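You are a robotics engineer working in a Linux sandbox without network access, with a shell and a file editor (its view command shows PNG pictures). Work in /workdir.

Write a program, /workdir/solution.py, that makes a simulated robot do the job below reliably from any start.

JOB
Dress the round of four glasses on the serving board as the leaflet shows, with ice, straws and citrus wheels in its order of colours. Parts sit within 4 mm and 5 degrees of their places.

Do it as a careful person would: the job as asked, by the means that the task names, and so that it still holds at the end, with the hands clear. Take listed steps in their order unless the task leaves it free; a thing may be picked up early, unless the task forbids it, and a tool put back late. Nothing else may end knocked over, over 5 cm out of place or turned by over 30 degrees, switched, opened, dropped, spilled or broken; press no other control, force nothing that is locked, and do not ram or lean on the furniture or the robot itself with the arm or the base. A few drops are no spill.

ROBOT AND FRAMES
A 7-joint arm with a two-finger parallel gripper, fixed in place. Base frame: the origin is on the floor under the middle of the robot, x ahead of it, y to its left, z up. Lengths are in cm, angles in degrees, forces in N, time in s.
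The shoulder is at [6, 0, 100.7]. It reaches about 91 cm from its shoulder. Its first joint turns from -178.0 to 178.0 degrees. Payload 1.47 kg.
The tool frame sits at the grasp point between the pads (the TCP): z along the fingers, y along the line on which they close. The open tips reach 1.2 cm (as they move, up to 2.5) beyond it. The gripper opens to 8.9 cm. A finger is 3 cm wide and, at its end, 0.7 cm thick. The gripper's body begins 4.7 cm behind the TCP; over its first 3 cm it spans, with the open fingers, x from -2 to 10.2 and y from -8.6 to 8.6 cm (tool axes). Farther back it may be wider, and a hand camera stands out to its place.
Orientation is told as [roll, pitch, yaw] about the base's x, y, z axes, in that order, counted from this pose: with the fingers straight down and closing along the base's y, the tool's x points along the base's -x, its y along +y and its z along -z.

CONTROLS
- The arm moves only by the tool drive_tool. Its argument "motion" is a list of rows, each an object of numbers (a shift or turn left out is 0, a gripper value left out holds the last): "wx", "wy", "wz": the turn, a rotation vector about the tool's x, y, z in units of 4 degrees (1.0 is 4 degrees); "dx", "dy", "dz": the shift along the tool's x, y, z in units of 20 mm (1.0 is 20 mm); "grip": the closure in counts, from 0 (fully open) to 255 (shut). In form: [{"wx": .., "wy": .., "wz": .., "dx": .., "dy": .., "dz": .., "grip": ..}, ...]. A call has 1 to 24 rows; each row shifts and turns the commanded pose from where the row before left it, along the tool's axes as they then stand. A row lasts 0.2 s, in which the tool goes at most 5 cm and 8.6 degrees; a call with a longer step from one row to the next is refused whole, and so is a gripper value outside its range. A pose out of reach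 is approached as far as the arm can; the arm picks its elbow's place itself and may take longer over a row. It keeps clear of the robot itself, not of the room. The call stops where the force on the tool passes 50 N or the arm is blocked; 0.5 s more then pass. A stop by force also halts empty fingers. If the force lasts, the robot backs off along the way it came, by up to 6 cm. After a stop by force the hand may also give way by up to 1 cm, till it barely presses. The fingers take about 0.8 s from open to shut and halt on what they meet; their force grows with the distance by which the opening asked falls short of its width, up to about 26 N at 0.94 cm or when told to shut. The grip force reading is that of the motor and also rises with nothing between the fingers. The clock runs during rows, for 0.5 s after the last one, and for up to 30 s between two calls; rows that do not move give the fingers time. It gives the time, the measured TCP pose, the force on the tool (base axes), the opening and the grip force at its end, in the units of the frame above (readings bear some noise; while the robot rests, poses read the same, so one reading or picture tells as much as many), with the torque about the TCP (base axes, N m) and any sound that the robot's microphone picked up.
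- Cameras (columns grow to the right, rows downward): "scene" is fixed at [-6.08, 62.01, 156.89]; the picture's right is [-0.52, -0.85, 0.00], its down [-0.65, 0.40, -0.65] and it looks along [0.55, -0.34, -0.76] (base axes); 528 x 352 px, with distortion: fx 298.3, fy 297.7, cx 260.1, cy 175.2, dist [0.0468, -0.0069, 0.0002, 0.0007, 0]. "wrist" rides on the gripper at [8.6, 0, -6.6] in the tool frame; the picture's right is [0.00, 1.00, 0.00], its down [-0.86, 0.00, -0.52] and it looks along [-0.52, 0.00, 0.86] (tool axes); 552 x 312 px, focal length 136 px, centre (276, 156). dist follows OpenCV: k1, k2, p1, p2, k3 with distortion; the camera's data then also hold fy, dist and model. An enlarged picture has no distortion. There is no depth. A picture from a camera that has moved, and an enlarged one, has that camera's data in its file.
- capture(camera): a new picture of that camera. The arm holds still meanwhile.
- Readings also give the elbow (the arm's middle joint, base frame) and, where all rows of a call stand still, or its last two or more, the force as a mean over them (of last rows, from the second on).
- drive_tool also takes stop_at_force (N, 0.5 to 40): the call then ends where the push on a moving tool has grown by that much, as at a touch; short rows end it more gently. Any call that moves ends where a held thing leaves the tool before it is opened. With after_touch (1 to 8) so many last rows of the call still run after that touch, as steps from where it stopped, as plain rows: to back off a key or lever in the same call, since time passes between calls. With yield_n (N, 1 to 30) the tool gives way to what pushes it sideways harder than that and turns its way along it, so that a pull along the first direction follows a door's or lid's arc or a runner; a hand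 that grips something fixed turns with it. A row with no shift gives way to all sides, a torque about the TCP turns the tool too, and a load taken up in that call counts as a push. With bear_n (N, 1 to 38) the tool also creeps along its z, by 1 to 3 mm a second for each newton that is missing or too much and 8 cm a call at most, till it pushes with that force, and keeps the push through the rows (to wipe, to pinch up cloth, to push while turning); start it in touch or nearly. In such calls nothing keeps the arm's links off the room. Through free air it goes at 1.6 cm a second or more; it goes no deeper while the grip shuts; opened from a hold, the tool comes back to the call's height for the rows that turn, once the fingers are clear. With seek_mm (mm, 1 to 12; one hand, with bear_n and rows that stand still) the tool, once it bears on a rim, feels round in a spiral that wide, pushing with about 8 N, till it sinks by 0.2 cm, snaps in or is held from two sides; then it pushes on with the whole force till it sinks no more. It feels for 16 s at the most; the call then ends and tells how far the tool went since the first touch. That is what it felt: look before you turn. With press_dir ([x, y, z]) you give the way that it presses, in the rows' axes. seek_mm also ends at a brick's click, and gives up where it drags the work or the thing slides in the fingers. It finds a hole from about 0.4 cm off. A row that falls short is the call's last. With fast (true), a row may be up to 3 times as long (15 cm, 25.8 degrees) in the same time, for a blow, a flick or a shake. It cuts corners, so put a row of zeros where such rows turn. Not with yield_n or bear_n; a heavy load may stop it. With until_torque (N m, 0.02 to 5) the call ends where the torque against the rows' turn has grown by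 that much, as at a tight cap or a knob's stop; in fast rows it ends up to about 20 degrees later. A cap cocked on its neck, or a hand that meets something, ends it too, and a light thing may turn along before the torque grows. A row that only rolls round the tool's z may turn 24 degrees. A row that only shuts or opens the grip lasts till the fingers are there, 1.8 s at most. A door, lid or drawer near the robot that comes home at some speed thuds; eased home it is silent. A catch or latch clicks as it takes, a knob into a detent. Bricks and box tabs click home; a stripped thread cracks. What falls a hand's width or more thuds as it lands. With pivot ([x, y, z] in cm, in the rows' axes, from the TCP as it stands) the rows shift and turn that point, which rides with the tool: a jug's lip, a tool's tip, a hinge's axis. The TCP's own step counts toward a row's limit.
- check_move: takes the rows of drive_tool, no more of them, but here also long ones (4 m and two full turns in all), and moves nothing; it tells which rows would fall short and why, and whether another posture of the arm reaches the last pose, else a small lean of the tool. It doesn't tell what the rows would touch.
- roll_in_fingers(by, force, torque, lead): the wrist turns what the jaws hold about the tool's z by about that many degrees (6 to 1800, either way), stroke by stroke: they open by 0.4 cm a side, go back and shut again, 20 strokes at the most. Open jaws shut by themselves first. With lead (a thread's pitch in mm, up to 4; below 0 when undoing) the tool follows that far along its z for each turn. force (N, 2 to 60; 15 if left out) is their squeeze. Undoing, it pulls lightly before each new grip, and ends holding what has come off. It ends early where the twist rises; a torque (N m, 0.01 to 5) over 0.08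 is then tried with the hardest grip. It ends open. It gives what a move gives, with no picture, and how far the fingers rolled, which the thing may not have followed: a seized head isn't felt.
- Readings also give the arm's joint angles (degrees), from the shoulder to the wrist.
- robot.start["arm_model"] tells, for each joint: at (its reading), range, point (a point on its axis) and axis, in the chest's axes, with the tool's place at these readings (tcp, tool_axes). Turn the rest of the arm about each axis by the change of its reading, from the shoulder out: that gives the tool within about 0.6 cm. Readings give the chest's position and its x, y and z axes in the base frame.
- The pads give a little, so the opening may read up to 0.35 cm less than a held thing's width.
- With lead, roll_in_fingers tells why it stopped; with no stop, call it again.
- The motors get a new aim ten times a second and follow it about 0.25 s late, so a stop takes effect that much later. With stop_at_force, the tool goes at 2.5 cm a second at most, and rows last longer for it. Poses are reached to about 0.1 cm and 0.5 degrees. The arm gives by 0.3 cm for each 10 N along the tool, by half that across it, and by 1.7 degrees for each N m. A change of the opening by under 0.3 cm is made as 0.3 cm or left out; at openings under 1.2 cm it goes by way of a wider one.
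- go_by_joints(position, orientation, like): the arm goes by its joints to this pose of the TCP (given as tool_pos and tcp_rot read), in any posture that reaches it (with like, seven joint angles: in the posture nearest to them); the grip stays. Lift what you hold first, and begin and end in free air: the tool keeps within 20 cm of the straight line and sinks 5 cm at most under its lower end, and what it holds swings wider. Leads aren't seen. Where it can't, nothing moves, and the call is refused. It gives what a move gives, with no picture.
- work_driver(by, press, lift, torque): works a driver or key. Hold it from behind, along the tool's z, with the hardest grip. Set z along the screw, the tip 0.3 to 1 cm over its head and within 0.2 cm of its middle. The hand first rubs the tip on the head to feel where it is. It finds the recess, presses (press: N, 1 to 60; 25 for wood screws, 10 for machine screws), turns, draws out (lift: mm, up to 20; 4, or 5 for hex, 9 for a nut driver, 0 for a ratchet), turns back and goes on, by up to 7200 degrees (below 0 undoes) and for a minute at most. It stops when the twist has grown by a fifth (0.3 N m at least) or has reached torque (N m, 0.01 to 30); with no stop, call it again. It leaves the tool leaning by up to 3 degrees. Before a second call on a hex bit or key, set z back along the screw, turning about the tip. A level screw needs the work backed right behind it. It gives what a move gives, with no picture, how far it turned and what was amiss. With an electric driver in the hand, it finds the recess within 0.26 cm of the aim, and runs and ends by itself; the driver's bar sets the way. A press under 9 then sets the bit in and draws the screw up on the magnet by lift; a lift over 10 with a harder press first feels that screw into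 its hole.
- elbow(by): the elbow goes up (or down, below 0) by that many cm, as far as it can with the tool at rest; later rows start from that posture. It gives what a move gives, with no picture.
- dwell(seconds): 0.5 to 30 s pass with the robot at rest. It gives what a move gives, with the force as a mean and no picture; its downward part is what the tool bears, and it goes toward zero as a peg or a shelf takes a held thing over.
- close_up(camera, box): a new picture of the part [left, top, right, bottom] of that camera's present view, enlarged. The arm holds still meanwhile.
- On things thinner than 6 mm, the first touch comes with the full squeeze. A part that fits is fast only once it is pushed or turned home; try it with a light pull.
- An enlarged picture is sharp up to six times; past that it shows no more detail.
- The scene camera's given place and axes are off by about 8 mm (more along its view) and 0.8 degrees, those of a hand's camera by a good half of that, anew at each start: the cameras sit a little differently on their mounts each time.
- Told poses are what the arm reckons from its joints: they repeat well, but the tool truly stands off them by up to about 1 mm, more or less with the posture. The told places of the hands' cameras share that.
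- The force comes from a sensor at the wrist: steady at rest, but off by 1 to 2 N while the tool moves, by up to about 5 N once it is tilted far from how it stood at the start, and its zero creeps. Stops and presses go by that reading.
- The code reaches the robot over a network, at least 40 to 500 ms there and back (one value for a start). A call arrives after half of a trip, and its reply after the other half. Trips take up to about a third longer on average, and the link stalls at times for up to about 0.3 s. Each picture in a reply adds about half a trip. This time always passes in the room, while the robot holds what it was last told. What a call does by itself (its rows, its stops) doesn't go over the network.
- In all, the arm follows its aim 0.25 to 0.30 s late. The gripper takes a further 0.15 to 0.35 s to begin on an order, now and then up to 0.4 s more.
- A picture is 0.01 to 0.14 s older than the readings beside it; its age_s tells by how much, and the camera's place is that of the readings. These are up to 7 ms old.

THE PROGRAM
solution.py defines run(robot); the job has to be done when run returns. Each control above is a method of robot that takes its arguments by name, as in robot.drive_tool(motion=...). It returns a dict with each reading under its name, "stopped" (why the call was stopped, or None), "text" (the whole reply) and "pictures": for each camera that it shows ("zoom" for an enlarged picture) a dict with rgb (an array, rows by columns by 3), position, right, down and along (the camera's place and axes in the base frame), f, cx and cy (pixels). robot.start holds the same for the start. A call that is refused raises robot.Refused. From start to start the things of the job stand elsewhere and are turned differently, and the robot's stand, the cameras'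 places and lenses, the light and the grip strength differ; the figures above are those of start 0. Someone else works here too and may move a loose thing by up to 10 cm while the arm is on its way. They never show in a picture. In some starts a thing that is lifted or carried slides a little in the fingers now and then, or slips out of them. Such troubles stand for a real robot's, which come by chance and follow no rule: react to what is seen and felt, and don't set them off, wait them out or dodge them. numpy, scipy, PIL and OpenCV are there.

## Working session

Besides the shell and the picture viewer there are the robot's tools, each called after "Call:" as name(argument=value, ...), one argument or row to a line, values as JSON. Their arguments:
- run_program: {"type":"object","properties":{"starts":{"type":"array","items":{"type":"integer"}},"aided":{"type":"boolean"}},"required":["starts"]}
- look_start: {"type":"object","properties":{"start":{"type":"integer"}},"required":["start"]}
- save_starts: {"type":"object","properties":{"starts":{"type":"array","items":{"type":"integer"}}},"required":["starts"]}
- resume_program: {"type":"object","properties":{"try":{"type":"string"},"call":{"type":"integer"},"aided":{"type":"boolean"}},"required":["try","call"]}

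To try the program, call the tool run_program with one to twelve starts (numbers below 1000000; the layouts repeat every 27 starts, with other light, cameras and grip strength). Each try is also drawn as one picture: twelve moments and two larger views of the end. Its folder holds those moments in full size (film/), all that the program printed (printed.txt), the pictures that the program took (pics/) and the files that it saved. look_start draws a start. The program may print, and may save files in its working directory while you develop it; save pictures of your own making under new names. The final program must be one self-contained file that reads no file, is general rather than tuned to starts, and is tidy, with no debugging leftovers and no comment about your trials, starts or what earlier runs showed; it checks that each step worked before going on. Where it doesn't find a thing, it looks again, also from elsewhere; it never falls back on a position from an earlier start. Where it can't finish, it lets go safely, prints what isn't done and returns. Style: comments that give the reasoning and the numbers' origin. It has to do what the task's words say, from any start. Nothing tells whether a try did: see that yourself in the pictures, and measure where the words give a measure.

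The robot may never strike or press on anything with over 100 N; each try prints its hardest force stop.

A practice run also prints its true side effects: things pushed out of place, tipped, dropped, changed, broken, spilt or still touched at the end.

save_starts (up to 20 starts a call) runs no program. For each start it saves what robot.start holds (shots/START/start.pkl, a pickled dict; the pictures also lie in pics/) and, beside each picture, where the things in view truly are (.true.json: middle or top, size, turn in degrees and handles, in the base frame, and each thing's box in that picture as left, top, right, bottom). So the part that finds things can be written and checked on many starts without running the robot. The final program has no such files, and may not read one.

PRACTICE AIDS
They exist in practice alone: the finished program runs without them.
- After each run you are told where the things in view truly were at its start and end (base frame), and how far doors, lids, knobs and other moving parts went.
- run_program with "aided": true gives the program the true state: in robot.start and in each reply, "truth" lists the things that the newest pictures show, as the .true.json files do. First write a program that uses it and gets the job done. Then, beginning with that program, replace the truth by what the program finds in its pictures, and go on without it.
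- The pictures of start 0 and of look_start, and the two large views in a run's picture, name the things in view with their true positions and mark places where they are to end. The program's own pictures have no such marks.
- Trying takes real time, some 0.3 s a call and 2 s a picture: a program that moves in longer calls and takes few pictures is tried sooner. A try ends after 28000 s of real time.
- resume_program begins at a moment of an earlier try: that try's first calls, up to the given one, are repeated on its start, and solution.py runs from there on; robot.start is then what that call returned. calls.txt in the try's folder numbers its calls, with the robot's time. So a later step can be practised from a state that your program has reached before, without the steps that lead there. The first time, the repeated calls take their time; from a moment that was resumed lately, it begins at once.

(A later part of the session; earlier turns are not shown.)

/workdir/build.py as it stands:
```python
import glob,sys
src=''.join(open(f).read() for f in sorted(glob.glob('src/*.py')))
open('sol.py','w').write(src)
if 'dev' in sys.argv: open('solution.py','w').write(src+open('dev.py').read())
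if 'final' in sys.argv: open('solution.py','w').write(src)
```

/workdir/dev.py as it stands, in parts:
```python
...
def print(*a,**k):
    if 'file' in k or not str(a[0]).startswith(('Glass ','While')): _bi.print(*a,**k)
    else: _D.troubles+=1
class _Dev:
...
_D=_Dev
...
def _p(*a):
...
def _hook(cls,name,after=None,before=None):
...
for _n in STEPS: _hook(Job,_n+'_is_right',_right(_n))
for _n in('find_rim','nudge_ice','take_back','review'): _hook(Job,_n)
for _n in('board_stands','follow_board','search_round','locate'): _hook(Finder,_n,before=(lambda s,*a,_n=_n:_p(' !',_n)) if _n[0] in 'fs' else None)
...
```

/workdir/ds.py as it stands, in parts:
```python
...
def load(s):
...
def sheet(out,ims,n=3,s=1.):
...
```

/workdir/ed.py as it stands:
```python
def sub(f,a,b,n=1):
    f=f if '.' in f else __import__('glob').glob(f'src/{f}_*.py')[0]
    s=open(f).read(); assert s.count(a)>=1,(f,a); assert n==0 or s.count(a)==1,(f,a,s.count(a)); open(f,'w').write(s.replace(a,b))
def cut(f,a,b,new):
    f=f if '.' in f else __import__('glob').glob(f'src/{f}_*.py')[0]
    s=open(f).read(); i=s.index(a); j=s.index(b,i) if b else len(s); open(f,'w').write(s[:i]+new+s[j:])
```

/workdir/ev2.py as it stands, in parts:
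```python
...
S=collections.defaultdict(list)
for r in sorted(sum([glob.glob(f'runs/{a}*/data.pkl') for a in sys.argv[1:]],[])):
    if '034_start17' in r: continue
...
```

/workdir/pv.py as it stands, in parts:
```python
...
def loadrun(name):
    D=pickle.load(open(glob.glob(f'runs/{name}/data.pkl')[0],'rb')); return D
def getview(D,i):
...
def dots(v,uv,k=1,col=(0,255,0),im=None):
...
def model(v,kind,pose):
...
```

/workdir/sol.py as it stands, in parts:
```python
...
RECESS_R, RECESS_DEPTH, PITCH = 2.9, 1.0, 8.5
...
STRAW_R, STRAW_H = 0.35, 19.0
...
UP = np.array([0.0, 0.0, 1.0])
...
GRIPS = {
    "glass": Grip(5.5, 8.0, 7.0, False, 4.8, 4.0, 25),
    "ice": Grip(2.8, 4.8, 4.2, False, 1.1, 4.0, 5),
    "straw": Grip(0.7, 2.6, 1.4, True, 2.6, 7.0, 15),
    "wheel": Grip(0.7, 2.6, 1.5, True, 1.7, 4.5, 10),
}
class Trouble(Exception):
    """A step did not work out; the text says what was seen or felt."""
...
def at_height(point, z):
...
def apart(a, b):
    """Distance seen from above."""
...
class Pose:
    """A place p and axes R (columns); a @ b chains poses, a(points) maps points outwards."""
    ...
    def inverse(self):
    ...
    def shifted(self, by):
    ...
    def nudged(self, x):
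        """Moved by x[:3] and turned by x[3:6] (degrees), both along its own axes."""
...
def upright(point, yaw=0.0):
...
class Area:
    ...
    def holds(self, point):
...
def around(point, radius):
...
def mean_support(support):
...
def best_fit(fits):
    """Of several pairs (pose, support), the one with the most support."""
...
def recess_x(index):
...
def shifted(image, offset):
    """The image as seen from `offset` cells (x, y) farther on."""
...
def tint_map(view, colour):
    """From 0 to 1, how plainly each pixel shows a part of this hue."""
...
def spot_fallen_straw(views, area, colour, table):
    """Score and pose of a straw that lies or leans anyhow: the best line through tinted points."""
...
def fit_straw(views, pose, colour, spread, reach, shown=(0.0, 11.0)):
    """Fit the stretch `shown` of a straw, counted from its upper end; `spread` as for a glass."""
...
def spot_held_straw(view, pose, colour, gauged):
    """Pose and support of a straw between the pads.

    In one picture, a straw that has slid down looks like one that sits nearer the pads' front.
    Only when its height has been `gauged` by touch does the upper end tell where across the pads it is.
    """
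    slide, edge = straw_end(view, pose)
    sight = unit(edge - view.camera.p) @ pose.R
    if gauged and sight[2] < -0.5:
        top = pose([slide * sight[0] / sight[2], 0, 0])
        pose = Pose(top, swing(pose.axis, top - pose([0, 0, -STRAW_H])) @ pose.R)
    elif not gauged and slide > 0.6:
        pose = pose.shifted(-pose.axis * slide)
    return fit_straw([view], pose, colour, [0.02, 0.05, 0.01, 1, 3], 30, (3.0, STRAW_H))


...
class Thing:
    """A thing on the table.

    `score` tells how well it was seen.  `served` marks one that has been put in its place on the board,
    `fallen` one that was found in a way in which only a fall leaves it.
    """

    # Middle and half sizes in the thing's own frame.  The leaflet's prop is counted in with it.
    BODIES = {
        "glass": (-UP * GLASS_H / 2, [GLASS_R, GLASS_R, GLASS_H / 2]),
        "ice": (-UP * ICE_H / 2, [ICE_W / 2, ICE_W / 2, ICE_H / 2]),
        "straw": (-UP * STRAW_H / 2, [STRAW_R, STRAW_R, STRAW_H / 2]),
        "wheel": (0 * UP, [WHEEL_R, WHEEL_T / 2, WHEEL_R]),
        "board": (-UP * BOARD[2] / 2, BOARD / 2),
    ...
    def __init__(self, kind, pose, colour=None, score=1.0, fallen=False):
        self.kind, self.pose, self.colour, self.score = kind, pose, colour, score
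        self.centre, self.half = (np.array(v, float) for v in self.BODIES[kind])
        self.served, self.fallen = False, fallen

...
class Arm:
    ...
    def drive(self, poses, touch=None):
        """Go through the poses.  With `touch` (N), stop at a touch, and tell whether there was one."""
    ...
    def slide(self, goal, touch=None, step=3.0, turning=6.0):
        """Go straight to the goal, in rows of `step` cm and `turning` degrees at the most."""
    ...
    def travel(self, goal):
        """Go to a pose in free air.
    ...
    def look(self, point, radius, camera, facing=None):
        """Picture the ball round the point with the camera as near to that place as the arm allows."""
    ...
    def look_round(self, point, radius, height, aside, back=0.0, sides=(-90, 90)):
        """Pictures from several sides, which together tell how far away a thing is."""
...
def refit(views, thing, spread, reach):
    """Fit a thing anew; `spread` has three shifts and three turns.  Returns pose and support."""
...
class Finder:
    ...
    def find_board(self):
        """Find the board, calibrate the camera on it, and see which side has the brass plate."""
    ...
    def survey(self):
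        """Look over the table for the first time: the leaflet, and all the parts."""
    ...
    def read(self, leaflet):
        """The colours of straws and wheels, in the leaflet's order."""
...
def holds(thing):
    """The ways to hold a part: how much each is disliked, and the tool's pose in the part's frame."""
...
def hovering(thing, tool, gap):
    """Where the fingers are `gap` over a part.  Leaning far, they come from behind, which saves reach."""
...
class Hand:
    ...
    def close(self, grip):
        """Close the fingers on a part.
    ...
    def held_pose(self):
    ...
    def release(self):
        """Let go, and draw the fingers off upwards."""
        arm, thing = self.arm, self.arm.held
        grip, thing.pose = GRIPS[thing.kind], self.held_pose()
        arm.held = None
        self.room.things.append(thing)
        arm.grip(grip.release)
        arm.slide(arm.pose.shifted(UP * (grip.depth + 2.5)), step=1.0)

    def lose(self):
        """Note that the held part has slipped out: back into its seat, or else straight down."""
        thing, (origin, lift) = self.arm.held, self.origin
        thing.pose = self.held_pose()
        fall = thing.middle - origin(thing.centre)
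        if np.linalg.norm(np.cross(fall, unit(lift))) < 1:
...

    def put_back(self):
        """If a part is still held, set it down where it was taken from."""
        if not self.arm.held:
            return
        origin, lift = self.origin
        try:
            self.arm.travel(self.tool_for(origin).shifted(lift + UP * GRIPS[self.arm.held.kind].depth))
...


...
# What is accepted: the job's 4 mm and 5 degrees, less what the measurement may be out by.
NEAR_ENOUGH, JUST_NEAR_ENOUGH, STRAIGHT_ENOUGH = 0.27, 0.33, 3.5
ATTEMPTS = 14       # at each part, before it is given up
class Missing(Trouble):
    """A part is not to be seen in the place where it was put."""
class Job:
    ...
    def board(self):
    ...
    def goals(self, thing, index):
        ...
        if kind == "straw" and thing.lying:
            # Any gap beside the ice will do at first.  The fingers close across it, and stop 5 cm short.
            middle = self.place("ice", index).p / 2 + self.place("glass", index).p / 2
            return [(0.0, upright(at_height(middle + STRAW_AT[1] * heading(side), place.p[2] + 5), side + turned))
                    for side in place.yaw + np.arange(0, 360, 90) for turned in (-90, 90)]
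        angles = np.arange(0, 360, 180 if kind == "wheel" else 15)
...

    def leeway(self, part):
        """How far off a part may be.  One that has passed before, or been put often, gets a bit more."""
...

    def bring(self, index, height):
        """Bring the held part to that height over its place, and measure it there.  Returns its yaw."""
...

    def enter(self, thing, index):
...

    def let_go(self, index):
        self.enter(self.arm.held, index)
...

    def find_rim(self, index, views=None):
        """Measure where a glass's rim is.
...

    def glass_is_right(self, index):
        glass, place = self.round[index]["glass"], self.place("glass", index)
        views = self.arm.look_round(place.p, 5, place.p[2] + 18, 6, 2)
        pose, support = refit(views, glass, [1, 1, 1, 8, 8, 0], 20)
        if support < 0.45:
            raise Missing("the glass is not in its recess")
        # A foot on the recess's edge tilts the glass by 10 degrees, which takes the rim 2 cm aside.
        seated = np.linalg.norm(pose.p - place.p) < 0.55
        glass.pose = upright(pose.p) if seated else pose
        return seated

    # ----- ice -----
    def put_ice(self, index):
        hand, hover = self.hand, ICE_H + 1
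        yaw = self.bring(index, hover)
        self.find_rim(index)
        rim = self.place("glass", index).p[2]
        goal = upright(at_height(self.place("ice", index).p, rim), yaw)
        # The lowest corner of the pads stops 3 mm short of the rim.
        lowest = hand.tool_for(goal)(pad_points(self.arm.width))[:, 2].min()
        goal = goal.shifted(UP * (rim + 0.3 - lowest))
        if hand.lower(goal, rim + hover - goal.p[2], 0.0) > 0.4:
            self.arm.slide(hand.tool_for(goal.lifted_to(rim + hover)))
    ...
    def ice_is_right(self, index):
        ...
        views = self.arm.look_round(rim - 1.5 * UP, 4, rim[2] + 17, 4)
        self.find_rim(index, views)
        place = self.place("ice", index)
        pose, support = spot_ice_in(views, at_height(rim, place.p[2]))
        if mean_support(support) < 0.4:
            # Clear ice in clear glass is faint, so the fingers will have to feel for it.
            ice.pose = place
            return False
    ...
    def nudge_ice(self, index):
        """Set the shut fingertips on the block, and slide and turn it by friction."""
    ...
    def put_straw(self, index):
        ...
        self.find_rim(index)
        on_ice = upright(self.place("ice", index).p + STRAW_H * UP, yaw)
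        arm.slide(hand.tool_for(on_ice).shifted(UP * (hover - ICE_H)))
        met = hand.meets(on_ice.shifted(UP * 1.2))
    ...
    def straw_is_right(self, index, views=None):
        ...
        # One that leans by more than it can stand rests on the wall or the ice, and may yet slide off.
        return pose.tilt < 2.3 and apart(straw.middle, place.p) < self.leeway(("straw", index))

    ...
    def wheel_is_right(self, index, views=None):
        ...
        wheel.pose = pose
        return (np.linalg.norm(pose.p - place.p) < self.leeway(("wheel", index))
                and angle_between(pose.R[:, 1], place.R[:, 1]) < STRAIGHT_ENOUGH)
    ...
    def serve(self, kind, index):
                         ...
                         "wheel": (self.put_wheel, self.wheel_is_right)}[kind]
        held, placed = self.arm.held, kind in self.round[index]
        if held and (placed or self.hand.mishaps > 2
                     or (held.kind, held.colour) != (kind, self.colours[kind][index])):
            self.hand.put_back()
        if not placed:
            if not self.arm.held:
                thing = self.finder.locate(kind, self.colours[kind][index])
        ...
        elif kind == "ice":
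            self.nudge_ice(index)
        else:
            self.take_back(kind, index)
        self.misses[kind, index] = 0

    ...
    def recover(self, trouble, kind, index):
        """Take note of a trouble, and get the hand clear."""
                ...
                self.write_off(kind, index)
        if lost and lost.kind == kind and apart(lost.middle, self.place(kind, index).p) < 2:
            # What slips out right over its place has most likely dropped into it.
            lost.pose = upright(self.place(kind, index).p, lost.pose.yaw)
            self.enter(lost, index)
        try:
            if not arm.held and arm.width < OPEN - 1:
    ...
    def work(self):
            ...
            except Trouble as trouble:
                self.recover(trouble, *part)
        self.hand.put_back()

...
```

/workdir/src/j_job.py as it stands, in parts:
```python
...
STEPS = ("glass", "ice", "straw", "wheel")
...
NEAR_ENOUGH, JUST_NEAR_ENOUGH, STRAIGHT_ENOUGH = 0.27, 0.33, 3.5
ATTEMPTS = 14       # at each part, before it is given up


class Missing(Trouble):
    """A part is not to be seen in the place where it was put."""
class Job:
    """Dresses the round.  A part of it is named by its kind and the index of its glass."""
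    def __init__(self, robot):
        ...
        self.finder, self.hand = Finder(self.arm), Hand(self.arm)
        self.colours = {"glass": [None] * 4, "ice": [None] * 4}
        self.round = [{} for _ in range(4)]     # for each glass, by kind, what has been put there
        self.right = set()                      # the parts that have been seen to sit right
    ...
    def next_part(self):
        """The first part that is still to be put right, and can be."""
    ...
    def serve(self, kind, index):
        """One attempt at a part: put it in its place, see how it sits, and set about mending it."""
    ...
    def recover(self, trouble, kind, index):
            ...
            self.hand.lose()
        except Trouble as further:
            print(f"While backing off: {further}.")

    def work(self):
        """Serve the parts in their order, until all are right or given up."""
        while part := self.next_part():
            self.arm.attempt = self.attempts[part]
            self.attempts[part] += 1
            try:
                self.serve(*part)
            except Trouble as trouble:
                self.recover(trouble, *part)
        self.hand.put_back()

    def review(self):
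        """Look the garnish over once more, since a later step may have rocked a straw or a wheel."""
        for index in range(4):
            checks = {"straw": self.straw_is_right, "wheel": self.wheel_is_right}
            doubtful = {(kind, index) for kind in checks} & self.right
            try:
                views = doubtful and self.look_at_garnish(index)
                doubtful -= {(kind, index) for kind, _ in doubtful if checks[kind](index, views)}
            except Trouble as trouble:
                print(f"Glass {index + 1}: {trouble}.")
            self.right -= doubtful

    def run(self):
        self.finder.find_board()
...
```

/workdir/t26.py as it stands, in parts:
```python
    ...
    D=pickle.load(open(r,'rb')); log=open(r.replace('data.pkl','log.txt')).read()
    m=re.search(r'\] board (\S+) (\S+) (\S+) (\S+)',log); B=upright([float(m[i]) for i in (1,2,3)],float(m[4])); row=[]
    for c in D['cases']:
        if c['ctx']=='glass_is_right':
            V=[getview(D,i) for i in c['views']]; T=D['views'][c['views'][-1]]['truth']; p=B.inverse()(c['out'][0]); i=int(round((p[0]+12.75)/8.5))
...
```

View /workdir/v/a.png

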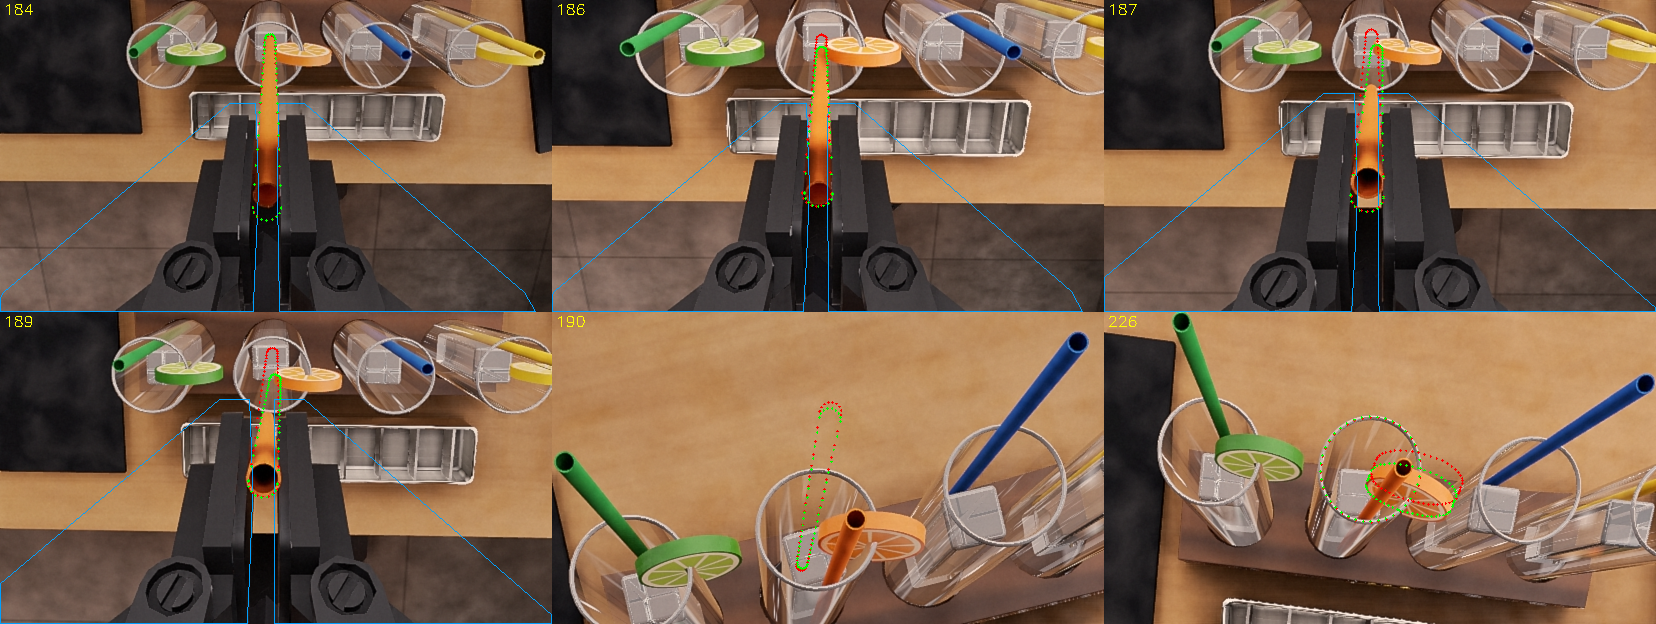

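```bash
cd /workdir && cat > t27.py <<'E'
from pv import *
import sol
D=loadrun('034_start17'); V=[getview(D,i) for i in (192,193,194)]
s,p=spot_fallen_straw(V,around(np.array([41.3,45.5,86]),22),'orange',74.0); print(s,p and (p([0,0,-9.5]),p.tilt))
ims=[dots(v,model(v,'straw',p)) for v in V]+[cv2.cvtColor(np.uint8(255*tint_map(v,'orange')),cv2.COLOR_GRAY2RGB) for v in V]
sheet('v/a.png',ims,3,1)
E
python t27.py; grep "leads" runs/034_start17/log.txt | tail -6
```

```text
0.49549065627060923 (array([39.29707081, 42.21818515, 87.1858976 ]), 6.886701717593257)
[808 p222 1315s]   leads ('straw', 'orange')  | 
[857 p242 1389s]   leads ('wheel', 'orange')  | 
[881 p254 1419s]   leads ('wheel', 'orange')  | 
[903 p265 1446s]   leads ('wheel', 'orange') 0.30 | 
[913 p270 1462s]   leads ('wheel', 'orange') 0.27 | 
[923 p275 1477s]   leads ('wheel', 'orange')  | 
```

View /workdir/v/a.png

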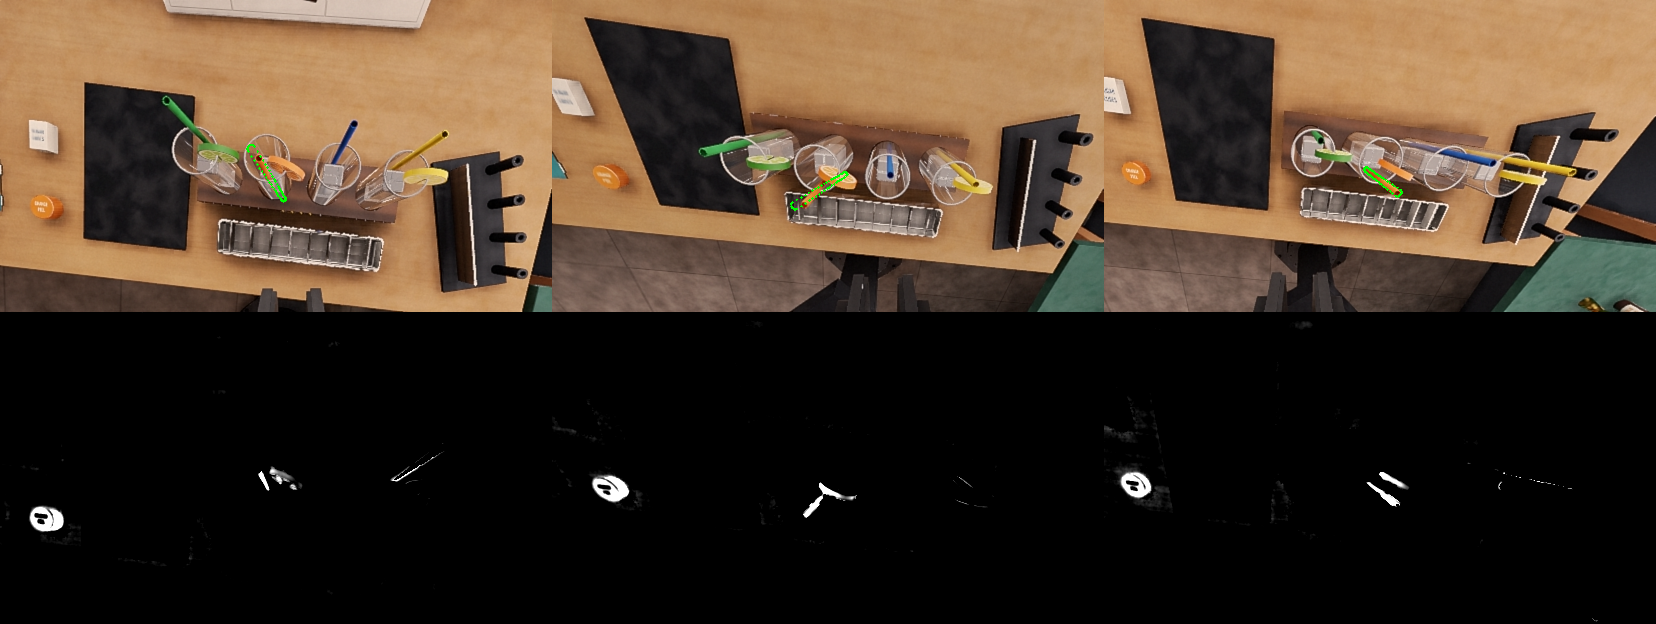

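```bash
cd /workdir && cat > t28.py <<'E'
from pv import *
import sys,re
for r in sorted(sum([glob.glob(f'runs/{a}*/data.pkl') for a in sys.argv[1:]],[])):
    D=pickle.load(open(r,'rb')); log=open(r.replace('data.pkl','log.txt')).read()
    m=re.search(r'\] board (\S+) (\S+) (\S+) (\S+)',log); B=upright([float(m[i]) for i in (1,2,3)],float(m[4])); last={}; ev=[(int(a),b) for a,b in re.findall(r'\[(\d+) p\d+ \d+s\] +((?:==|WRONG|RIGHT) \w+ \d[^\n]*)',log)]
    for c in D['cases']:
        if c['kind']=='glass' and c['ctx'] in('glass_is_right','find_rim') and len(c['views'])>1:
            p=B.inverse()(c['out'][0]); i=int(round((p[0]+12.75)/8.5)); e=p[:2]-[recess_x(i),0]; n=D['views'][c['views'][-1]]['n']
            if i in last and np.hypot(*(e-last[i][0]))>.11: print(r.split('/')[1],i,last[i][0].round(2),'->',e.round(2),[b for a,b in ev if last[i][1]<=a<=n and b.split()[2]==str(i)])
            last[i]=e,n
E
python t28.py 033 034 | cut -c1-220
```

```text
033_start10 3 [0.11 0.05] -> [-0.1 -0. ] ['RIGHT glass 3 0.11 0.04 0.02 yaw -44.8 tilt 0.0', '== ice 3', 'WRONG ice 3 -0.03 0.55 0.00 yaw -0.6 tilt 0.0']
034_start12 0 [-0.05  0.19] -> [0.06 0.22] ['RIGHT glass 0 -0.05 0.19 0.02 yaw 9.7 tilt 0.0', '== ice 0', 'WRONG ice 0 -0.16 -0.30 0.05 yaw 38.3 tilt 0.0']
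```

```bash
cd /workdir && cp -r src src_v34 && python - <<'E'
from ed import *
# --- glass centring
sub('f','''    `fallen` one that was found in a way in which only a fall leaves it.
''','''    `fallen` one that was found in a way in which only a fall leaves it.  `left_by` is the tool's pose
    when it was last let go.
''')
sub('f','self.served, self.fallen = False, fallen','self.served, self.fallen, self.left_by = False, fallen, None')
sub('i','''        grip, thing.pose = GRIPS[thing.kind], self.held_pose()
        arm.held = None
''','''        grip, thing.pose, thing.left_by = GRIPS[thing.kind], self.held_pose(), arm.pose
        arm.held = None
''')
sub('i','''    def lose(self):
        """Note that the held part has slipped out: back into its seat, or else straight down."""
        thing, (origin, lift) = self.arm.held, self.origin
        thing.pose = self.held_pose()
''','''    def shift(self, glass, by):
        """Move a glass a little.  Taken just as it was let go, it meets the same errors of the hand."""
        arm, grip, tool = self.arm, GRIPS["glass"], glass.left_by
        arm.grip(grip.opening)
        arm.travel(hovering(glass, tool, 2))
        if arm.slide(tool, touch=4, step=0.4):
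            raise Trouble("the fingers met something on their way to the glass")
        self.close(grip)
        arm.held, arm.grasp, glass.left_by = glass, arm.pose.inverse() @ glass.pose, None
        self.origin = glass.pose, RECESS_DEPTH * UP
        self.room.things.remove(glass)
        arm.drive([tool.shifted(UP * 0.3), tool.shifted(UP * 0.3 + by)])
        arm.slide(tool.shifted(by - UP * 0.6), touch=2.5, step=0.1)
        self.release()

    def lose(self):
        """Note that the held part has slipped out: back into its seat, or else straight down."""
        thing, (origin, lift) = self.arm.held, self.origin
        thing.pose, thing.left_by = self.held_pose(), None
''')
cut('j','    def glass_is_right','    # ----- ice -----','''    def glass_is_right(self, index):
        glass, place = self.round[index]["glass"], self.place("glass", index)
        views = self.arm.look_round(place.p, 5, place.p[2] + 18, 6, 2)
        pose, support = refit(views, glass, [1, 1, 1, 8, 8, 0], 20)
        if support < 0.45:
            raise Missing("the glass is not in its recess")
        # A foot on the recess's edge tilts the glass by 10 degrees, which takes the rim 2 cm aside.
        if np.linalg.norm(pose.p - place.p) > 0.55:
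            glass.pose, glass.left_by = pose, None
            return False
        glass.pose = upright(pose.p)
        return self.is_centred(index)

    def is_centred(self, index, slack=0.0):
        """A glass has 3 mm of play in its recess, which would add to the error of all that it holds."""
        limit = 0.1 if self.attempts["glass", index] < ATTEMPTS / 2 else JUST_NEAR_ENOUGH
        return np.linalg.norm(self.off_centre(index)) < limit + slack

    def off_centre(self, index):
        return at_height(self.round[index]["glass"].pose.p - self.place("glass", index).p, 0)

''')
sub('j','''        self.find_rim(index, views)
        place = self.place("ice", index)
''','''        self.find_rim(index, views)
        if not self.is_centred(index, 0.06):
            self.right.discard(("glass", index))
            raise Trouble("the glass has shifted in its recess")
        place = self.place("ice", index)
''')
sub('j','''            self.nudge_ice(index)
        else:''','''            self.nudge_ice(index)
        elif kind == "glass" and self.round[index][kind].left_by:
            self.hand.shift(self.round[index][kind], -self.off_centre(index))
        else:''')
# --- acceptance by glass and by board
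cut('j','    def leeway','    def bring','''    def is_near(self, kind, index, miss):
        """Whether a part that misses its place by so much is near enough, by the glass and by the board.

        One that has passed before, or has been put often, gets a little more leeway.
        """
        lenient = (kind, index) in self.right or self.attempts[kind, index] > ATTEMPTS / 2
        distance = np.linalg.norm([miss, miss + self.off_centre(index)], axis=1).max()
        return distance < (JUST_NEAR_ENOUGH if lenient else NEAR_ENOUGH)

''')
sub('j','''apart(straw.middle, place.p) < self.leeway(("straw", index))''','''self.is_near("straw", index, at_height(straw.middle - place.p, 0))''')
sub('j','''np.linalg.norm(pose.p - place.p) < self.leeway(("wheel", index))''','''self.is_near("wheel", index, pose.p - place.p)''')
sub('j','NEAR_ENOUGH, JUST_NEAR_ENOUGH, STRAIGHT_ENOUGH = 0.27, 0.33, 3.5','NEAR_ENOUGH, JUST_NEAR_ENOUGH, STRAIGHT_ENOUGH = 0.28, 0.33, 3.5')
# --- straw: keep clear of the wheel
sub('j','''        on_ice = upright(self.place("ice", index).p + STRAW_H * UP, yaw)
''','''        # The straw's length is gauged on the ice, clear of where a wheel reaches in over it.
        on_ice = upright(self.place("ice", index)([-0.7, 0.2, STRAW_H]), yaw)
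''')
sub('j','''            # Any gap beside the ice will do at first.  The fingers close across it, and stop 5 cm short.''','''            # Any gap but the wheel's will do at first.  The fingers close across it, and stop 5 cm short.''')
sub('j','np.arange(0, 360, 90) for turned','np.arange(90, 360, 90) for turned')
sub('e','''    return fit_straw([view], pose, colour, [0.02, 0.05, 0.01, 1, 3], 30, (3.0, STRAW_H))
''','''    # A knock at its foot swivels the straw between the pads, by more than one fit can follow.
    pads = Pose(-UP * GRIPS["straw"].depth / 2)
    fits = [fit_straw([view], pose @ pads.nudged([0, 0, 0, 0, angle, 0]) @ pads.inverse(), colour,
                      [0.02, 0.05, 0.01, 1, 3], 30, (3.0, STRAW_H)) for angle in (0, -8, 8, -16, 16)]
    return fits[0] if mean_support(fits[0][1]) > 0.6 else best_fit(fits)
''')
# --- what is put back into its glass is in its place again
sub('i','''    def put_back(self):
        """If a part is still held, set it down where it was taken from."""
        if not self.arm.held:
            return
        origin, lift = self.origin
''','''    def put_back(self):
        """Set the held part down where it was taken from."""
        origin, lift = self.origin
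''')
sub('j','''    def let_go(self, index):''','''    def adopt(self, thing):
        """Count a part that the hand has left at a place that wants it as put there.  Tells if so."""
        for index, parts in enumerate(self.round):
            wanted = (thing.kind, index) in self.wanted() and self.colours[thing.kind][index] == thing.colour
            free = parts.get(thing.kind, thing) is thing and (thing.kind == "glass" or "glass" in parts)
            if wanted and free and apart(thing.middle, self.place(thing.kind, index).p) < 2:
                self.enter(thing, index)
                return True
        return False

    def put_back(self):
        if thing := self.arm.held:
            self.hand.put_back()
            self.adopt(thing)

    def let_go(self, index):''')
sub('j','''        held, placed = self.arm.held, kind in self.round[index]
        if held and (placed or self.hand.mishaps > 2
                     or (held.kind, held.colour) != (kind, self.colours[kind][index])):
            self.hand.put_back()
        if not placed:
''','''        held = self.arm.held
        if held and (kind in self.round[index] or self.hand.mishaps > 2
                     or (held.kind, held.colour) != (kind, self.colours[kind][index])):
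            self.put_back()
        if kind not in self.round[index]:
''')
sub('j','''        if lost and lost.kind == kind and apart(lost.middle, self.place(kind, index).p) < 2:
            # What slips out right over its place has most likely dropped into it.
            lost.pose = upright(self.place(kind, index).p, lost.pose.yaw)
            self.enter(lost, index)
''','''        if lost and self.adopt(lost) and lost.kind == kind:
            # What slips out right over its place has most likely dropped into it.
            lost.pose = upright(self.place(kind, index).p, lost.pose.yaw)
''')
sub('j','''                self.recover(trouble, *part)
        self.hand.put_back()''','''                self.recover(trouble, *part)
        self.put_back()''')
E
python build.py; cat > t29.py <<'E'
from pv import *
D=loadrun('034_start17')
for c in D['cases']:
    if c['kind']=='straw' and c['ctx']=='regard' and c['views'][-1] in (184,186,187,189):
        v=getview(D,c['views'][-1]); p,s=spot_held_straw(v,Pose(*c['pose']),'orange',False); t=[t for t in D['views'][c['views'][-1]]['truth'] if 'straw' in t['name']]
        m=p([0,0,-9.5]); t=min(t,key=lambda t:apart(t['centre'],m)); print(c['views'],s,round(p.tilt,1),t['tilt'],(m-t['centre']).round(2))
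E
python t29.py
```

```text
[184] [0.88372093] 0.3 1 [-0.04 -0.16 -0.1 ]
[186] [0.89191255] 3.8 4 [-0.02 -0.08 -0.05]
[187] [1.] 11.4 12 [-0.12 -0.2  -0.56]
[189] [1.] 13.3 14 [-0.26 -0.3  -1.74]
```

```bash
cd /workdir && python - <<'E'
from ed import *
sub('j','''        if lost and self.adopt(lost) and lost.kind == kind:
            # What slips out right over its place has most likely dropped into it.
            lost.pose = upright(self.place(kind, index).p, lost.pose.yaw)
''','''        if lost:
            self.adopt(lost)    # what slips out right over its place has most likely dropped into it
''')
sub('j','''as put there.  Tells if so."""''','''as put there."""''')
sub('j','''                self.enter(thing, index)
                return True
        return False
''','''                self.enter(thing, index)
''')
cut('j','    def work(self):','    def review','''    def work(self):
        """Serve the parts in their order, until all are right or given up."""
        while part := self.next_part():
            self.arm.attempt = self.attempts[part]
            self.attempts[part] += 1
            try:
                self.serve(*part)
            except FAULTS as trouble:
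                self.recover(trouble, *part)
        self.free_hand()

    def free_hand(self):
        """Let go of a part that is still held: where it came from, or else on what is under it."""
        for let_go in self.put_back, self.put_back, self.hand.set_down:
            try:
                if self.arm.held:
                    let_go()
            except Slipped:
                self.hand.lose()
            except FAULTS as trouble:
                print(f"While letting go: {trouble}.")

''')
cut('j','    def run(self):',None,'''    def dress(self):
        self.finder.find_board()
        self.colours["straw"], self.colours["wheel"] = self.finder.read(self.finder.survey())
        while self.next_part():
            self.work()
            self.review()
        self.arm.look(self.board.p + 10 * UP, 12, self.board.p + 45 * UP)       # the hand ends clear

    def report(self):
        undone = [part for part in self.wanted() if part not in self.right]
        for kind, index in undone:
            print(f"Not done: the {kind} of place {index + 1}.")
        if not undone:
            print("The round is dressed.")


def run(robot):
    job = Job(robot)
    try:
        job.dress()
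    except FAULTS as trouble:
        print(f"Stopped: {trouble}.")
        job.free_hand()
    job.report()
''')
sub('j','''        self.colours = {"glass": [None] * 4, "ice": [None] * 4}
''','''        self.colours = {kind: [None] * 4 for kind in STEPS}     # the leaflet will tell
''')
sub('j','''            except Trouble as trouble:
                print(f"Glass {index + 1}: {trouble}.")''','''            except FAULTS as trouble:
                print(f"Glass {index + 1}: {trouble}.")''')
sub('j','except Trouble as further','except FAULTS as further')
sub('j','''class Missing(Trouble):''','''# A fit on a useless picture may fail in its arithmetic; that too only costs an attempt.
FAULTS = (Trouble, ValueError, cv2.error)


class Missing(Trouble):''')
sub('j','''given up


# A fit''','''given up
# A fit''')
sub('i','''    def put_back(self):''','''    def set_down(self):
        """Lower the held part until it rests on something, and let go of it."""
        arm = self.arm
        height = self.held_pose()(arm.held.centre)[2] - arm.held.half[2] - self.room.table
        arm.slide(arm.pose.shifted(-UP * height), touch=3.5, step=0.4)
        self.release()

    def put_back(self):''')
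sub('dev.py',"    else: _D.troubles+=1","    else: _D.troubles+=1; _p('SAID',*a)")
sub('dev.py',"for _n in('find_rim',","_hook(Hand,'shift')\nfor _n in('find_rim',")
E
python build.py dev; sed -n '/def wanted/,/def next_part/p' src/j_job.py
```

```text
    def wanted(self):
        """All the parts of the round, in the order of the leaflet's steps."""
        return [(kind, index) for kind in STEPS for index in range(4)
                if kind != "wheel" or self.colours[kind][index]]

    def next_part(self):
```

Call:
run_program(
  starts=[17,19,0,1,2,3],
  aided=true,
)

```text
start 17: the program ran to its end; ended at 1090 s after 667 calls; force stops 0; side effects: none; picture: runs/035_start17/film.png
truly, at the start (base frame, cm): serving board middle [43.1, 41.4, 75.1], turned -45.0 degrees; collins glass middle [9.9, 49.6, 80.7], turned 172.0 degrees; long ice block middle [56.3, 44.5, 78.4], turned -122.0 degrees; cocktail straw middle [68.6, 17.5, 84.3], turned 151.0 degrees; lime wheel middle [64.4, 24.4, 78.4], turned -29.0 degrees; collins glass middle [25.7, 61.4, 81.3], turned -102.0 degrees; long ice block middle [44.7, 62.0, 78.4], turned 36.0 degrees; cocktail straw middle [62.7, 7.0, 84.3], turned 151.0 degrees; orange wheel middle [57.6, 12.2, 78.4], turned -29.0 degrees; collins glass middle [35.3, 76.4, 80.7], turned 178.0 degrees; long ice block middle [19.0, 38.4, 75.4], turned 166.0 degrees; cocktail straw middle [71.5, 22.7, 84.3], turned 151.0 degrees; collins glass middle [38.0, 60.0, 81.0], turned -140.0 degrees; long ice block middle [42.8, 17.6, 78.4], turned 22.0 degrees; cocktail straw middle [65.7, 12.3, 84.3], turned 151.0 degrees; lemon wheel middle [61.0, 18.3, 78.4], turned -29.0 degrees
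truly, at the end (base frame, cm): serving board middle [43.1, 41.4, 75.1], turned -45.0 degrees; collins glass middle [34.1, 50.4, 81.9], turned 113.0 degrees; long ice block middle [40.2, 44.2, 80.8], turned 135.0 degrees; cocktail straw middle [35.4, 51.7, 85.9], turned -170.0 degrees; lime wheel middle [35.9, 48.6, 88.1], turned 135.0 degrees; collins glass middle [40.1, 44.3, 81.9], turned 110.0 degrees; long ice block middle [46.1, 38.3, 80.8], turned -44.0 degrees; cocktail straw middle [41.4, 45.6, 85.9], turned -170.0 degrees; orange wheel middle [42.0, 42.6, 88.1], turned 135.0 degrees; collins glass middle [52.3, 32.5, 81.9], turned -166.0 degrees; long ice block middle [52.1, 32.4, 80.8], turned -134.0 degrees; cocktail straw middle [47.6, 39.7, 85.9], turned -178.0 degrees; collins glass middle [46.2, 38.4, 81.9], turned 85.0 degrees; long ice block middle [34.1, 50.2, 80.8], turned -44.0 degrees; cocktail straw middle [53.6, 33.9, 85.9], turned -134.0 degrees; lemon wheel middle [54.1, 30.8, 88.1], turned 135.0 degrees
The round is dressed.
calls 667 troubles 0 clock 1090 real 988

start 19: the program ran to its end; ended at 1137 s after 694 calls; force stops 0; side effects: none; picture: runs/035_start19/film.png
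truly, at the start (base frame, cm): serving board middle [48.6, 37.1, 75.1], turned -39.0 degrees; collins glass middle [36.0, 80.9, 80.7], turned -115.0 degrees; long ice block middle [32.7, 64.4, 79.0], turned -42.0 degrees; cocktail straw middle [69.2, 12.8, 84.3], turned 142.0 degrees; lime wheel middle [66.1, 20.3, 78.4], turned -38.0 degrees; collins glass middle [24.9, 65.8, 81.3], turned 117.0 degrees; long ice block middle [62.5, 42.0, 78.4], turned -48.0 degrees; cocktail straw middle [61.9, 3.3, 84.3], turned 142.0 degrees; orange wheel middle [57.5, 9.2, 78.4], turned -38.0 degrees; collins glass middle [20.0, 40.2, 80.7], turned -62.0 degrees; long ice block middle [25.0, 51.5, 79.0], turned -113.0 degrees; cocktail straw middle [72.9, 17.6, 84.3], turned 142.0 degrees; collins glass middle [11.9, 49.2, 81.1], turned -61.0 degrees; long ice block middle [80.9, 14.5, 78.4], turned -123.0 degrees; cocktail straw middle [65.5, 8.1, 84.3], turned 142.0 degrees; lemon wheel middle [61.8, 14.7, 78.4], turned -38.0 degrees
truly, at the end (base frame, cm): serving board middle [48.6, 37.1, 75.1], turned -39.0 degrees; collins glass middle [58.5, 29.1, 81.9], turned -79.0 degrees; long ice block middle [45.4, 39.7, 80.8], turned -130.0 degrees; cocktail straw middle [39.9, 46.7, 85.9], turned -178.0 degrees; lime wheel middle [40.8, 43.8, 88.1], turned 141.0 degrees; collins glass middle [51.9, 34.5, 81.9], turned -14.0 degrees; long ice block middle [51.9, 34.4, 80.8], turned -129.0 degrees; cocktail straw middle [46.5, 41.3, 85.9], turned -139.0 degrees; orange wheel middle [47.3, 38.3, 88.1], turned 142.0 degrees; collins glass middle [38.8, 45.3, 81.9], turned 123.0 degrees; long ice block middle [38.8, 45.2, 80.8], turned 140.0 degrees; cocktail straw middle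 [52.9, 35.9, 85.9], turned 171.0 degrees; collins glass middle [45.4, 39.9, 81.9], turned -129.0 degrees; long ice block middle [58.5, 29.0, 80.8], turned 142.0 degrees; cocktail straw middle [59.7, 30.6, 85.9], turned -159.0 degrees; lemon wheel middle [60.4, 27.5, 88.1], turned 140.0 degrees
The round is dressed.
calls 694 troubles 0 clock 1137 real 1008

start 0: the program ran to its end; ended at 1322 s after 750 calls; force stops 0; side effects: none; picture: runs/035_start0/film.png
truly, at the start (base frame, cm): serving board middle [47.2, 31.5, 75.1], turned -46.0 degrees; collins glass middle [12.3, 45.2, 81.1], turned -6.0 degrees; long ice block middle [15.9, 52.8, 79.0], turned 130.0 degrees; cocktail straw middle [72.7, 6.3, 84.3], turned 130.0 degrees; lime wheel middle [71.2, 14.3, 78.4], turned -50.0 degrees; collins glass middle [41.9, 67.3, 80.7], turned -169.0 degrees; long ice block middle [52.8, 8.1, 78.4], turned -148.0 degrees; cocktail straw middle [63.5, -1.4, 84.3], turned 130.0 degrees; orange wheel middle [60.5, 5.2, 78.4], turned -50.0 degrees; collins glass middle [52.7, 47.3, 80.7], turned 20.0 degrees; long ice block middle [27.3, 27.0, 78.4], turned -151.0 degrees; cocktail straw middle [77.3, 10.2, 84.3], turned 130.0 degrees; collins glass middle [29.2, 53.9, 81.3], turned 107.0 degrees; long ice block middle [60.8, 29.9, 78.4], turned 140.0 degrees; cocktail straw middle [68.1, 2.4, 84.3], turned 130.0 degrees; lemon wheel middle [65.9, 9.7, 78.4], turned -50.0 degrees
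truly, at the end (base frame, cm): serving board middle [47.2, 31.5, 75.1], turned -46.0 degrees; collins glass middle [38.4, 40.7, 81.9], turned -65.0 degrees; long ice block middle [50.0, 28.3, 80.8], turned 44.0 degrees; cocktail straw middle [39.7, 41.9, 85.9], turned 164.0 degrees; lime wheel middle [40.3, 38.9, 88.1], turned 135.0 degrees; collins glass middle [56.1, 22.2, 81.9], turned 83.0 degrees; long ice block middle [44.4, 34.5, 80.8], turned 132.0 degrees; cocktail straw middle [45.6, 35.9, 85.9], turned 170.0 degrees; orange wheel middle [46.2, 32.8, 88.1], turned 134.0 degrees; collins glass middle [50.1, 28.5, 81.9], turned -101.0 degrees; long ice block middle [38.4, 40.6, 80.8], turned 134.0 degrees; cocktail straw middle [51.5, 29.8, 85.9], turned -179.0 degrees; collins glass middle [44.3, 34.6, 81.9], turned 46.0 degrees; long ice block middle [55.9, 22.1, 80.8], turned 44.0 degrees; cocktail straw middle [57.5, 23.6, 85.9], turned -155.0 degrees; lemon wheel middle [57.8, 20.5, 88.1], turned 134.0 degrees
The round is dressed.
calls 750 troubles 0 clock 1321 real 1158

start 1: the program ran to its end; ended at 1504 s after 1048 calls; force stops 0; side effects: none; picture: runs/035_start1/film.png
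truly, at the start (base frame, cm): serving board middle [67.5, -3.6, 75.1], turned 95.0 degrees; collins glass middle [77.3, 19.7, 81.0], turned -146.0 degrees; long ice block middle [55.4, 12.5, 78.4], turned 80.0 degrees; cocktail straw middle [57.9, -35.9, 84.3], turned 86.0 degrees; lime wheel middle [62.3, -29.2, 78.4], turned -94.0 degrees; collins glass middle [57.9, 33.3, 81.3], turned 90.0 degrees; long ice block middle [42.7, -4.8, 78.4], turned 15.0 degrees; cocktail straw middle [45.9, -35.0, 84.3], turned 86.0 degrees; orange wheel middle [48.4, -28.2, 78.4], turned -94.0 degrees; collins glass middle [65.8, 21.7, 81.3], turned -21.0 degrees; long ice block middle [43.8, -21.2, 78.4], turned 117.0 degrees; cocktail straw middle [63.8, -36.3, 84.3], turned 86.0 degrees; collins glass middle [81.0, 32.6, 80.7], turned -75.0 degrees; long ice block middle [57.1, -8.8, 78.4], turned -102.0 degrees; cocktail straw middle [51.9, -35.5, 84.3], turned 86.0 degrees; lemon wheel middle [55.4, -28.7, 78.4], turned -94.0 degrees
truly, at the end (base frame, cm): serving board middle [67.5, -3.6, 75.1], turned 95.0 degrees; collins glass middle [67.2, 0.6, 81.9], turned -66.0 degrees; long ice block middle [67.1, 0.6, 80.8], turned -175.0 degrees; cocktail straw middle [53.9, -15.3, 76.9], turned 49.0 degrees; lime wheel middle [68.4, -13.8, 88.1], turned -86.0 degrees; collins glass middle [68.6, -16.4, 81.9], turned -86.0 degrees; long ice block middle [69.1, -16.3, 80.8], turned 94.0 degrees; cocktail straw middle [66.0, -8.0, 85.9], turned 130.0 degrees; orange wheel middle [67.6, -5.2, 88.1], turned -86.0 degrees; collins glass middle [67.8, -7.7, 81.9], turned -105.0 degrees; long ice block middle [67.8, -7.7, 80.8], turned 94.0 degrees; cocktail straw middle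 [65.3, 0.4, 85.9], turned 113.0 degrees; collins glass middle [66.5, 9.0, 81.9], turned 170.0 degrees; long ice block middle [66.5, 9.0, 80.8], turned 4.0 degrees; cocktail straw middle [64.7, 8.9, 85.9], turned 124.0 degrees; lemon wheel middle [66.3, 11.6, 88.1], turned -84.0 degrees
Not done: the straw of place 1.
calls 1047 troubles 1 clock 1504 real 1437

start 2: the program ran to its end; ended at 897 s after 582 calls; force stops 0; side effects: none; picture: runs/035_start2/film.png
truly, at the start (base frame, cm): serving board middle [50.0, -7.5, 75.1], turned -90.0 degrees; collins glass middle [62.1, 37.9, 81.0], turned -44.0 degrees; long ice block middle [60.1, -10.5, 78.4], turned 148.0 degrees; cocktail straw middle [50.0, -38.0, 84.3], turned 91.0 degrees; lime wheel middle [53.9, -31.0, 78.4], turned -89.0 degrees; collins glass middle [28.4, 12.8, 80.7], turned 94.0 degrees; long ice block middle [42.0, 4.7, 78.4], turned 104.0 degrees; cocktail straw middle [38.0, -38.2, 84.3], turned 91.0 degrees; orange wheel middle [39.9, -31.2, 78.4], turned -89.0 degrees; collins glass middle [38.0, 29.4, 81.3], turned -79.0 degrees; long ice block middle [41.0, -20.9, 78.4], turned 72.0 degrees; cocktail straw middle [56.0, -38.0, 84.3], turned 91.0 degrees; collins glass middle [61.3, 22.7, 81.3], turned -57.0 degrees; long ice block middle [46.0, -44.7, 78.4], turned 167.0 degrees; cocktail straw middle [44.0, -38.1, 84.3], turned 91.0 degrees; lemon wheel middle [46.9, -31.1, 78.4], turned -89.0 degrees
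truly, at the end (base frame, cm): serving board middle [50.0, -7.5, 75.1], turned -90.0 degrees; collins glass middle [49.9, -20.2, 81.9], turned -153.0 degrees; long ice block middle [49.9, -11.6, 80.8], turned 88.0 degrees; cocktail straw middle [52.0, 5.4, 85.9], turned 129.0 degrees; lime wheel middle [50.0, 2.7, 88.1], turned 91.0 degrees; collins glass middle [50.0, 5.3, 81.9], turned -31.0 degrees; long ice block middle [49.9, 5.2, 80.8], turned 0.0 degrees; cocktail straw middle [51.8, -3.3, 85.9], turned 136.0 degrees; orange wheel middle [49.9, -5.7, 88.1], turned 90.0 degrees; collins glass middle [49.9, -3.2, 81.9], turned 90.0 degrees; long ice block middle [49.8, -3.2, 80.8], turned 91.0 degrees; cocktail straw middle [52.0, -11.8, 85.9], turned 127.0 degrees; collins glass middle [50.0, -11.7, 81.9], turned 152.0 degrees; long ice block middle [49.8, -20.2, 80.8], turned 89.0 degrees; cocktail straw middle [51.7, -20.1, 85.9], turned 134.0 degrees; lemon wheel middle [50.0, -22.7, 88.1], turned 90.0 degrees
The round is dressed.
calls 581 troubles 0 clock 897 real 815

start 3: the program ran to its end; ended at 1267 s after 744 calls; force stops 0; side effects: none; picture: runs/035_start3/film.png
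truly, at the start (base frame, cm): serving board middle [41.0, 38.2, 75.1], turned -47.0 degrees; collins glass middle [24.3, 55.7, 81.3], turned 170.0 degrees; long ice block middle [32.2, 33.0, 78.4], turned 110.0 degrees; cocktail straw middle [70.3, 16.8, 84.3], turned 140.0 degrees; lime wheel middle [67.5, 24.3, 78.4], turned -40.0 degrees; collins glass middle [15.5, 63.8, 81.3], turned -63.0 degrees; long ice block middle [9.8, 40.4, 75.4], turned 43.0 degrees; cocktail straw middle [62.6, 7.6, 84.3], turned 140.0 degrees; orange wheel middle [58.5, 13.6, 78.4], turned -40.0 degrees; collins glass middle [8.4, 54.2, 81.3], turned -7.0 degrees; long ice block middle [51.2, 1.8, 78.4], turned -11.0 degrees; cocktail straw middle [74.2, 21.4, 84.3], turned 140.0 degrees; collins glass middle [28.3, 67.4, 81.3], turned 11.0 degrees; long ice block middle [47.8, 46.7, 78.4], turned -152.0 degrees; cocktail straw middle [66.5, 12.2, 84.3], turned 140.0 degrees; lemon wheel middle [63.0, 19.0, 78.4], turned -40.0 degrees
truly, at the end (base frame, cm): serving board middle [41.0, 38.2, 75.1], turned -47.0 degrees; collins glass middle [38.1, 41.4, 81.9], turned 4.0 degrees; long ice block middle [32.2, 47.3, 80.8], turned 43.0 degrees; cocktail straw middle [33.7, 48.9, 85.9], turned 123.0 degrees; lime wheel middle [34.1, 45.7, 88.1], turned 133.0 degrees; collins glass middle [43.8, 35.1, 81.9], turned -153.0 degrees; long ice block middle [49.7, 28.8, 80.8], turned 134.0 degrees; cocktail straw middle [39.5, 42.7, 85.9], turned 179.0 degrees; orange wheel middle [39.9, 39.5, 88.1], turned 133.0 degrees; collins glass middle [32.3, 47.5, 81.9], turned 171.0 degrees; long ice block middle [38.1, 41.3, 80.8], turned -47.0 degrees; cocktail straw middle [45.2, 36.3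, 85.9], turned 151.0 degrees; collins glass middle [49.7, 28.9, 81.9], turned -111.0 degrees; long ice block middle [43.7, 35.1, 80.8], turned 133.0 degrees; cocktail straw middle [51.0, 30.3, 85.9], turned -172.0 degrees; lemon wheel middle [51.5, 27.0, 88.1], turned 134.0 degrees
The round is dressed.
calls 744 troubles 1 clock 1266 real 1089
```

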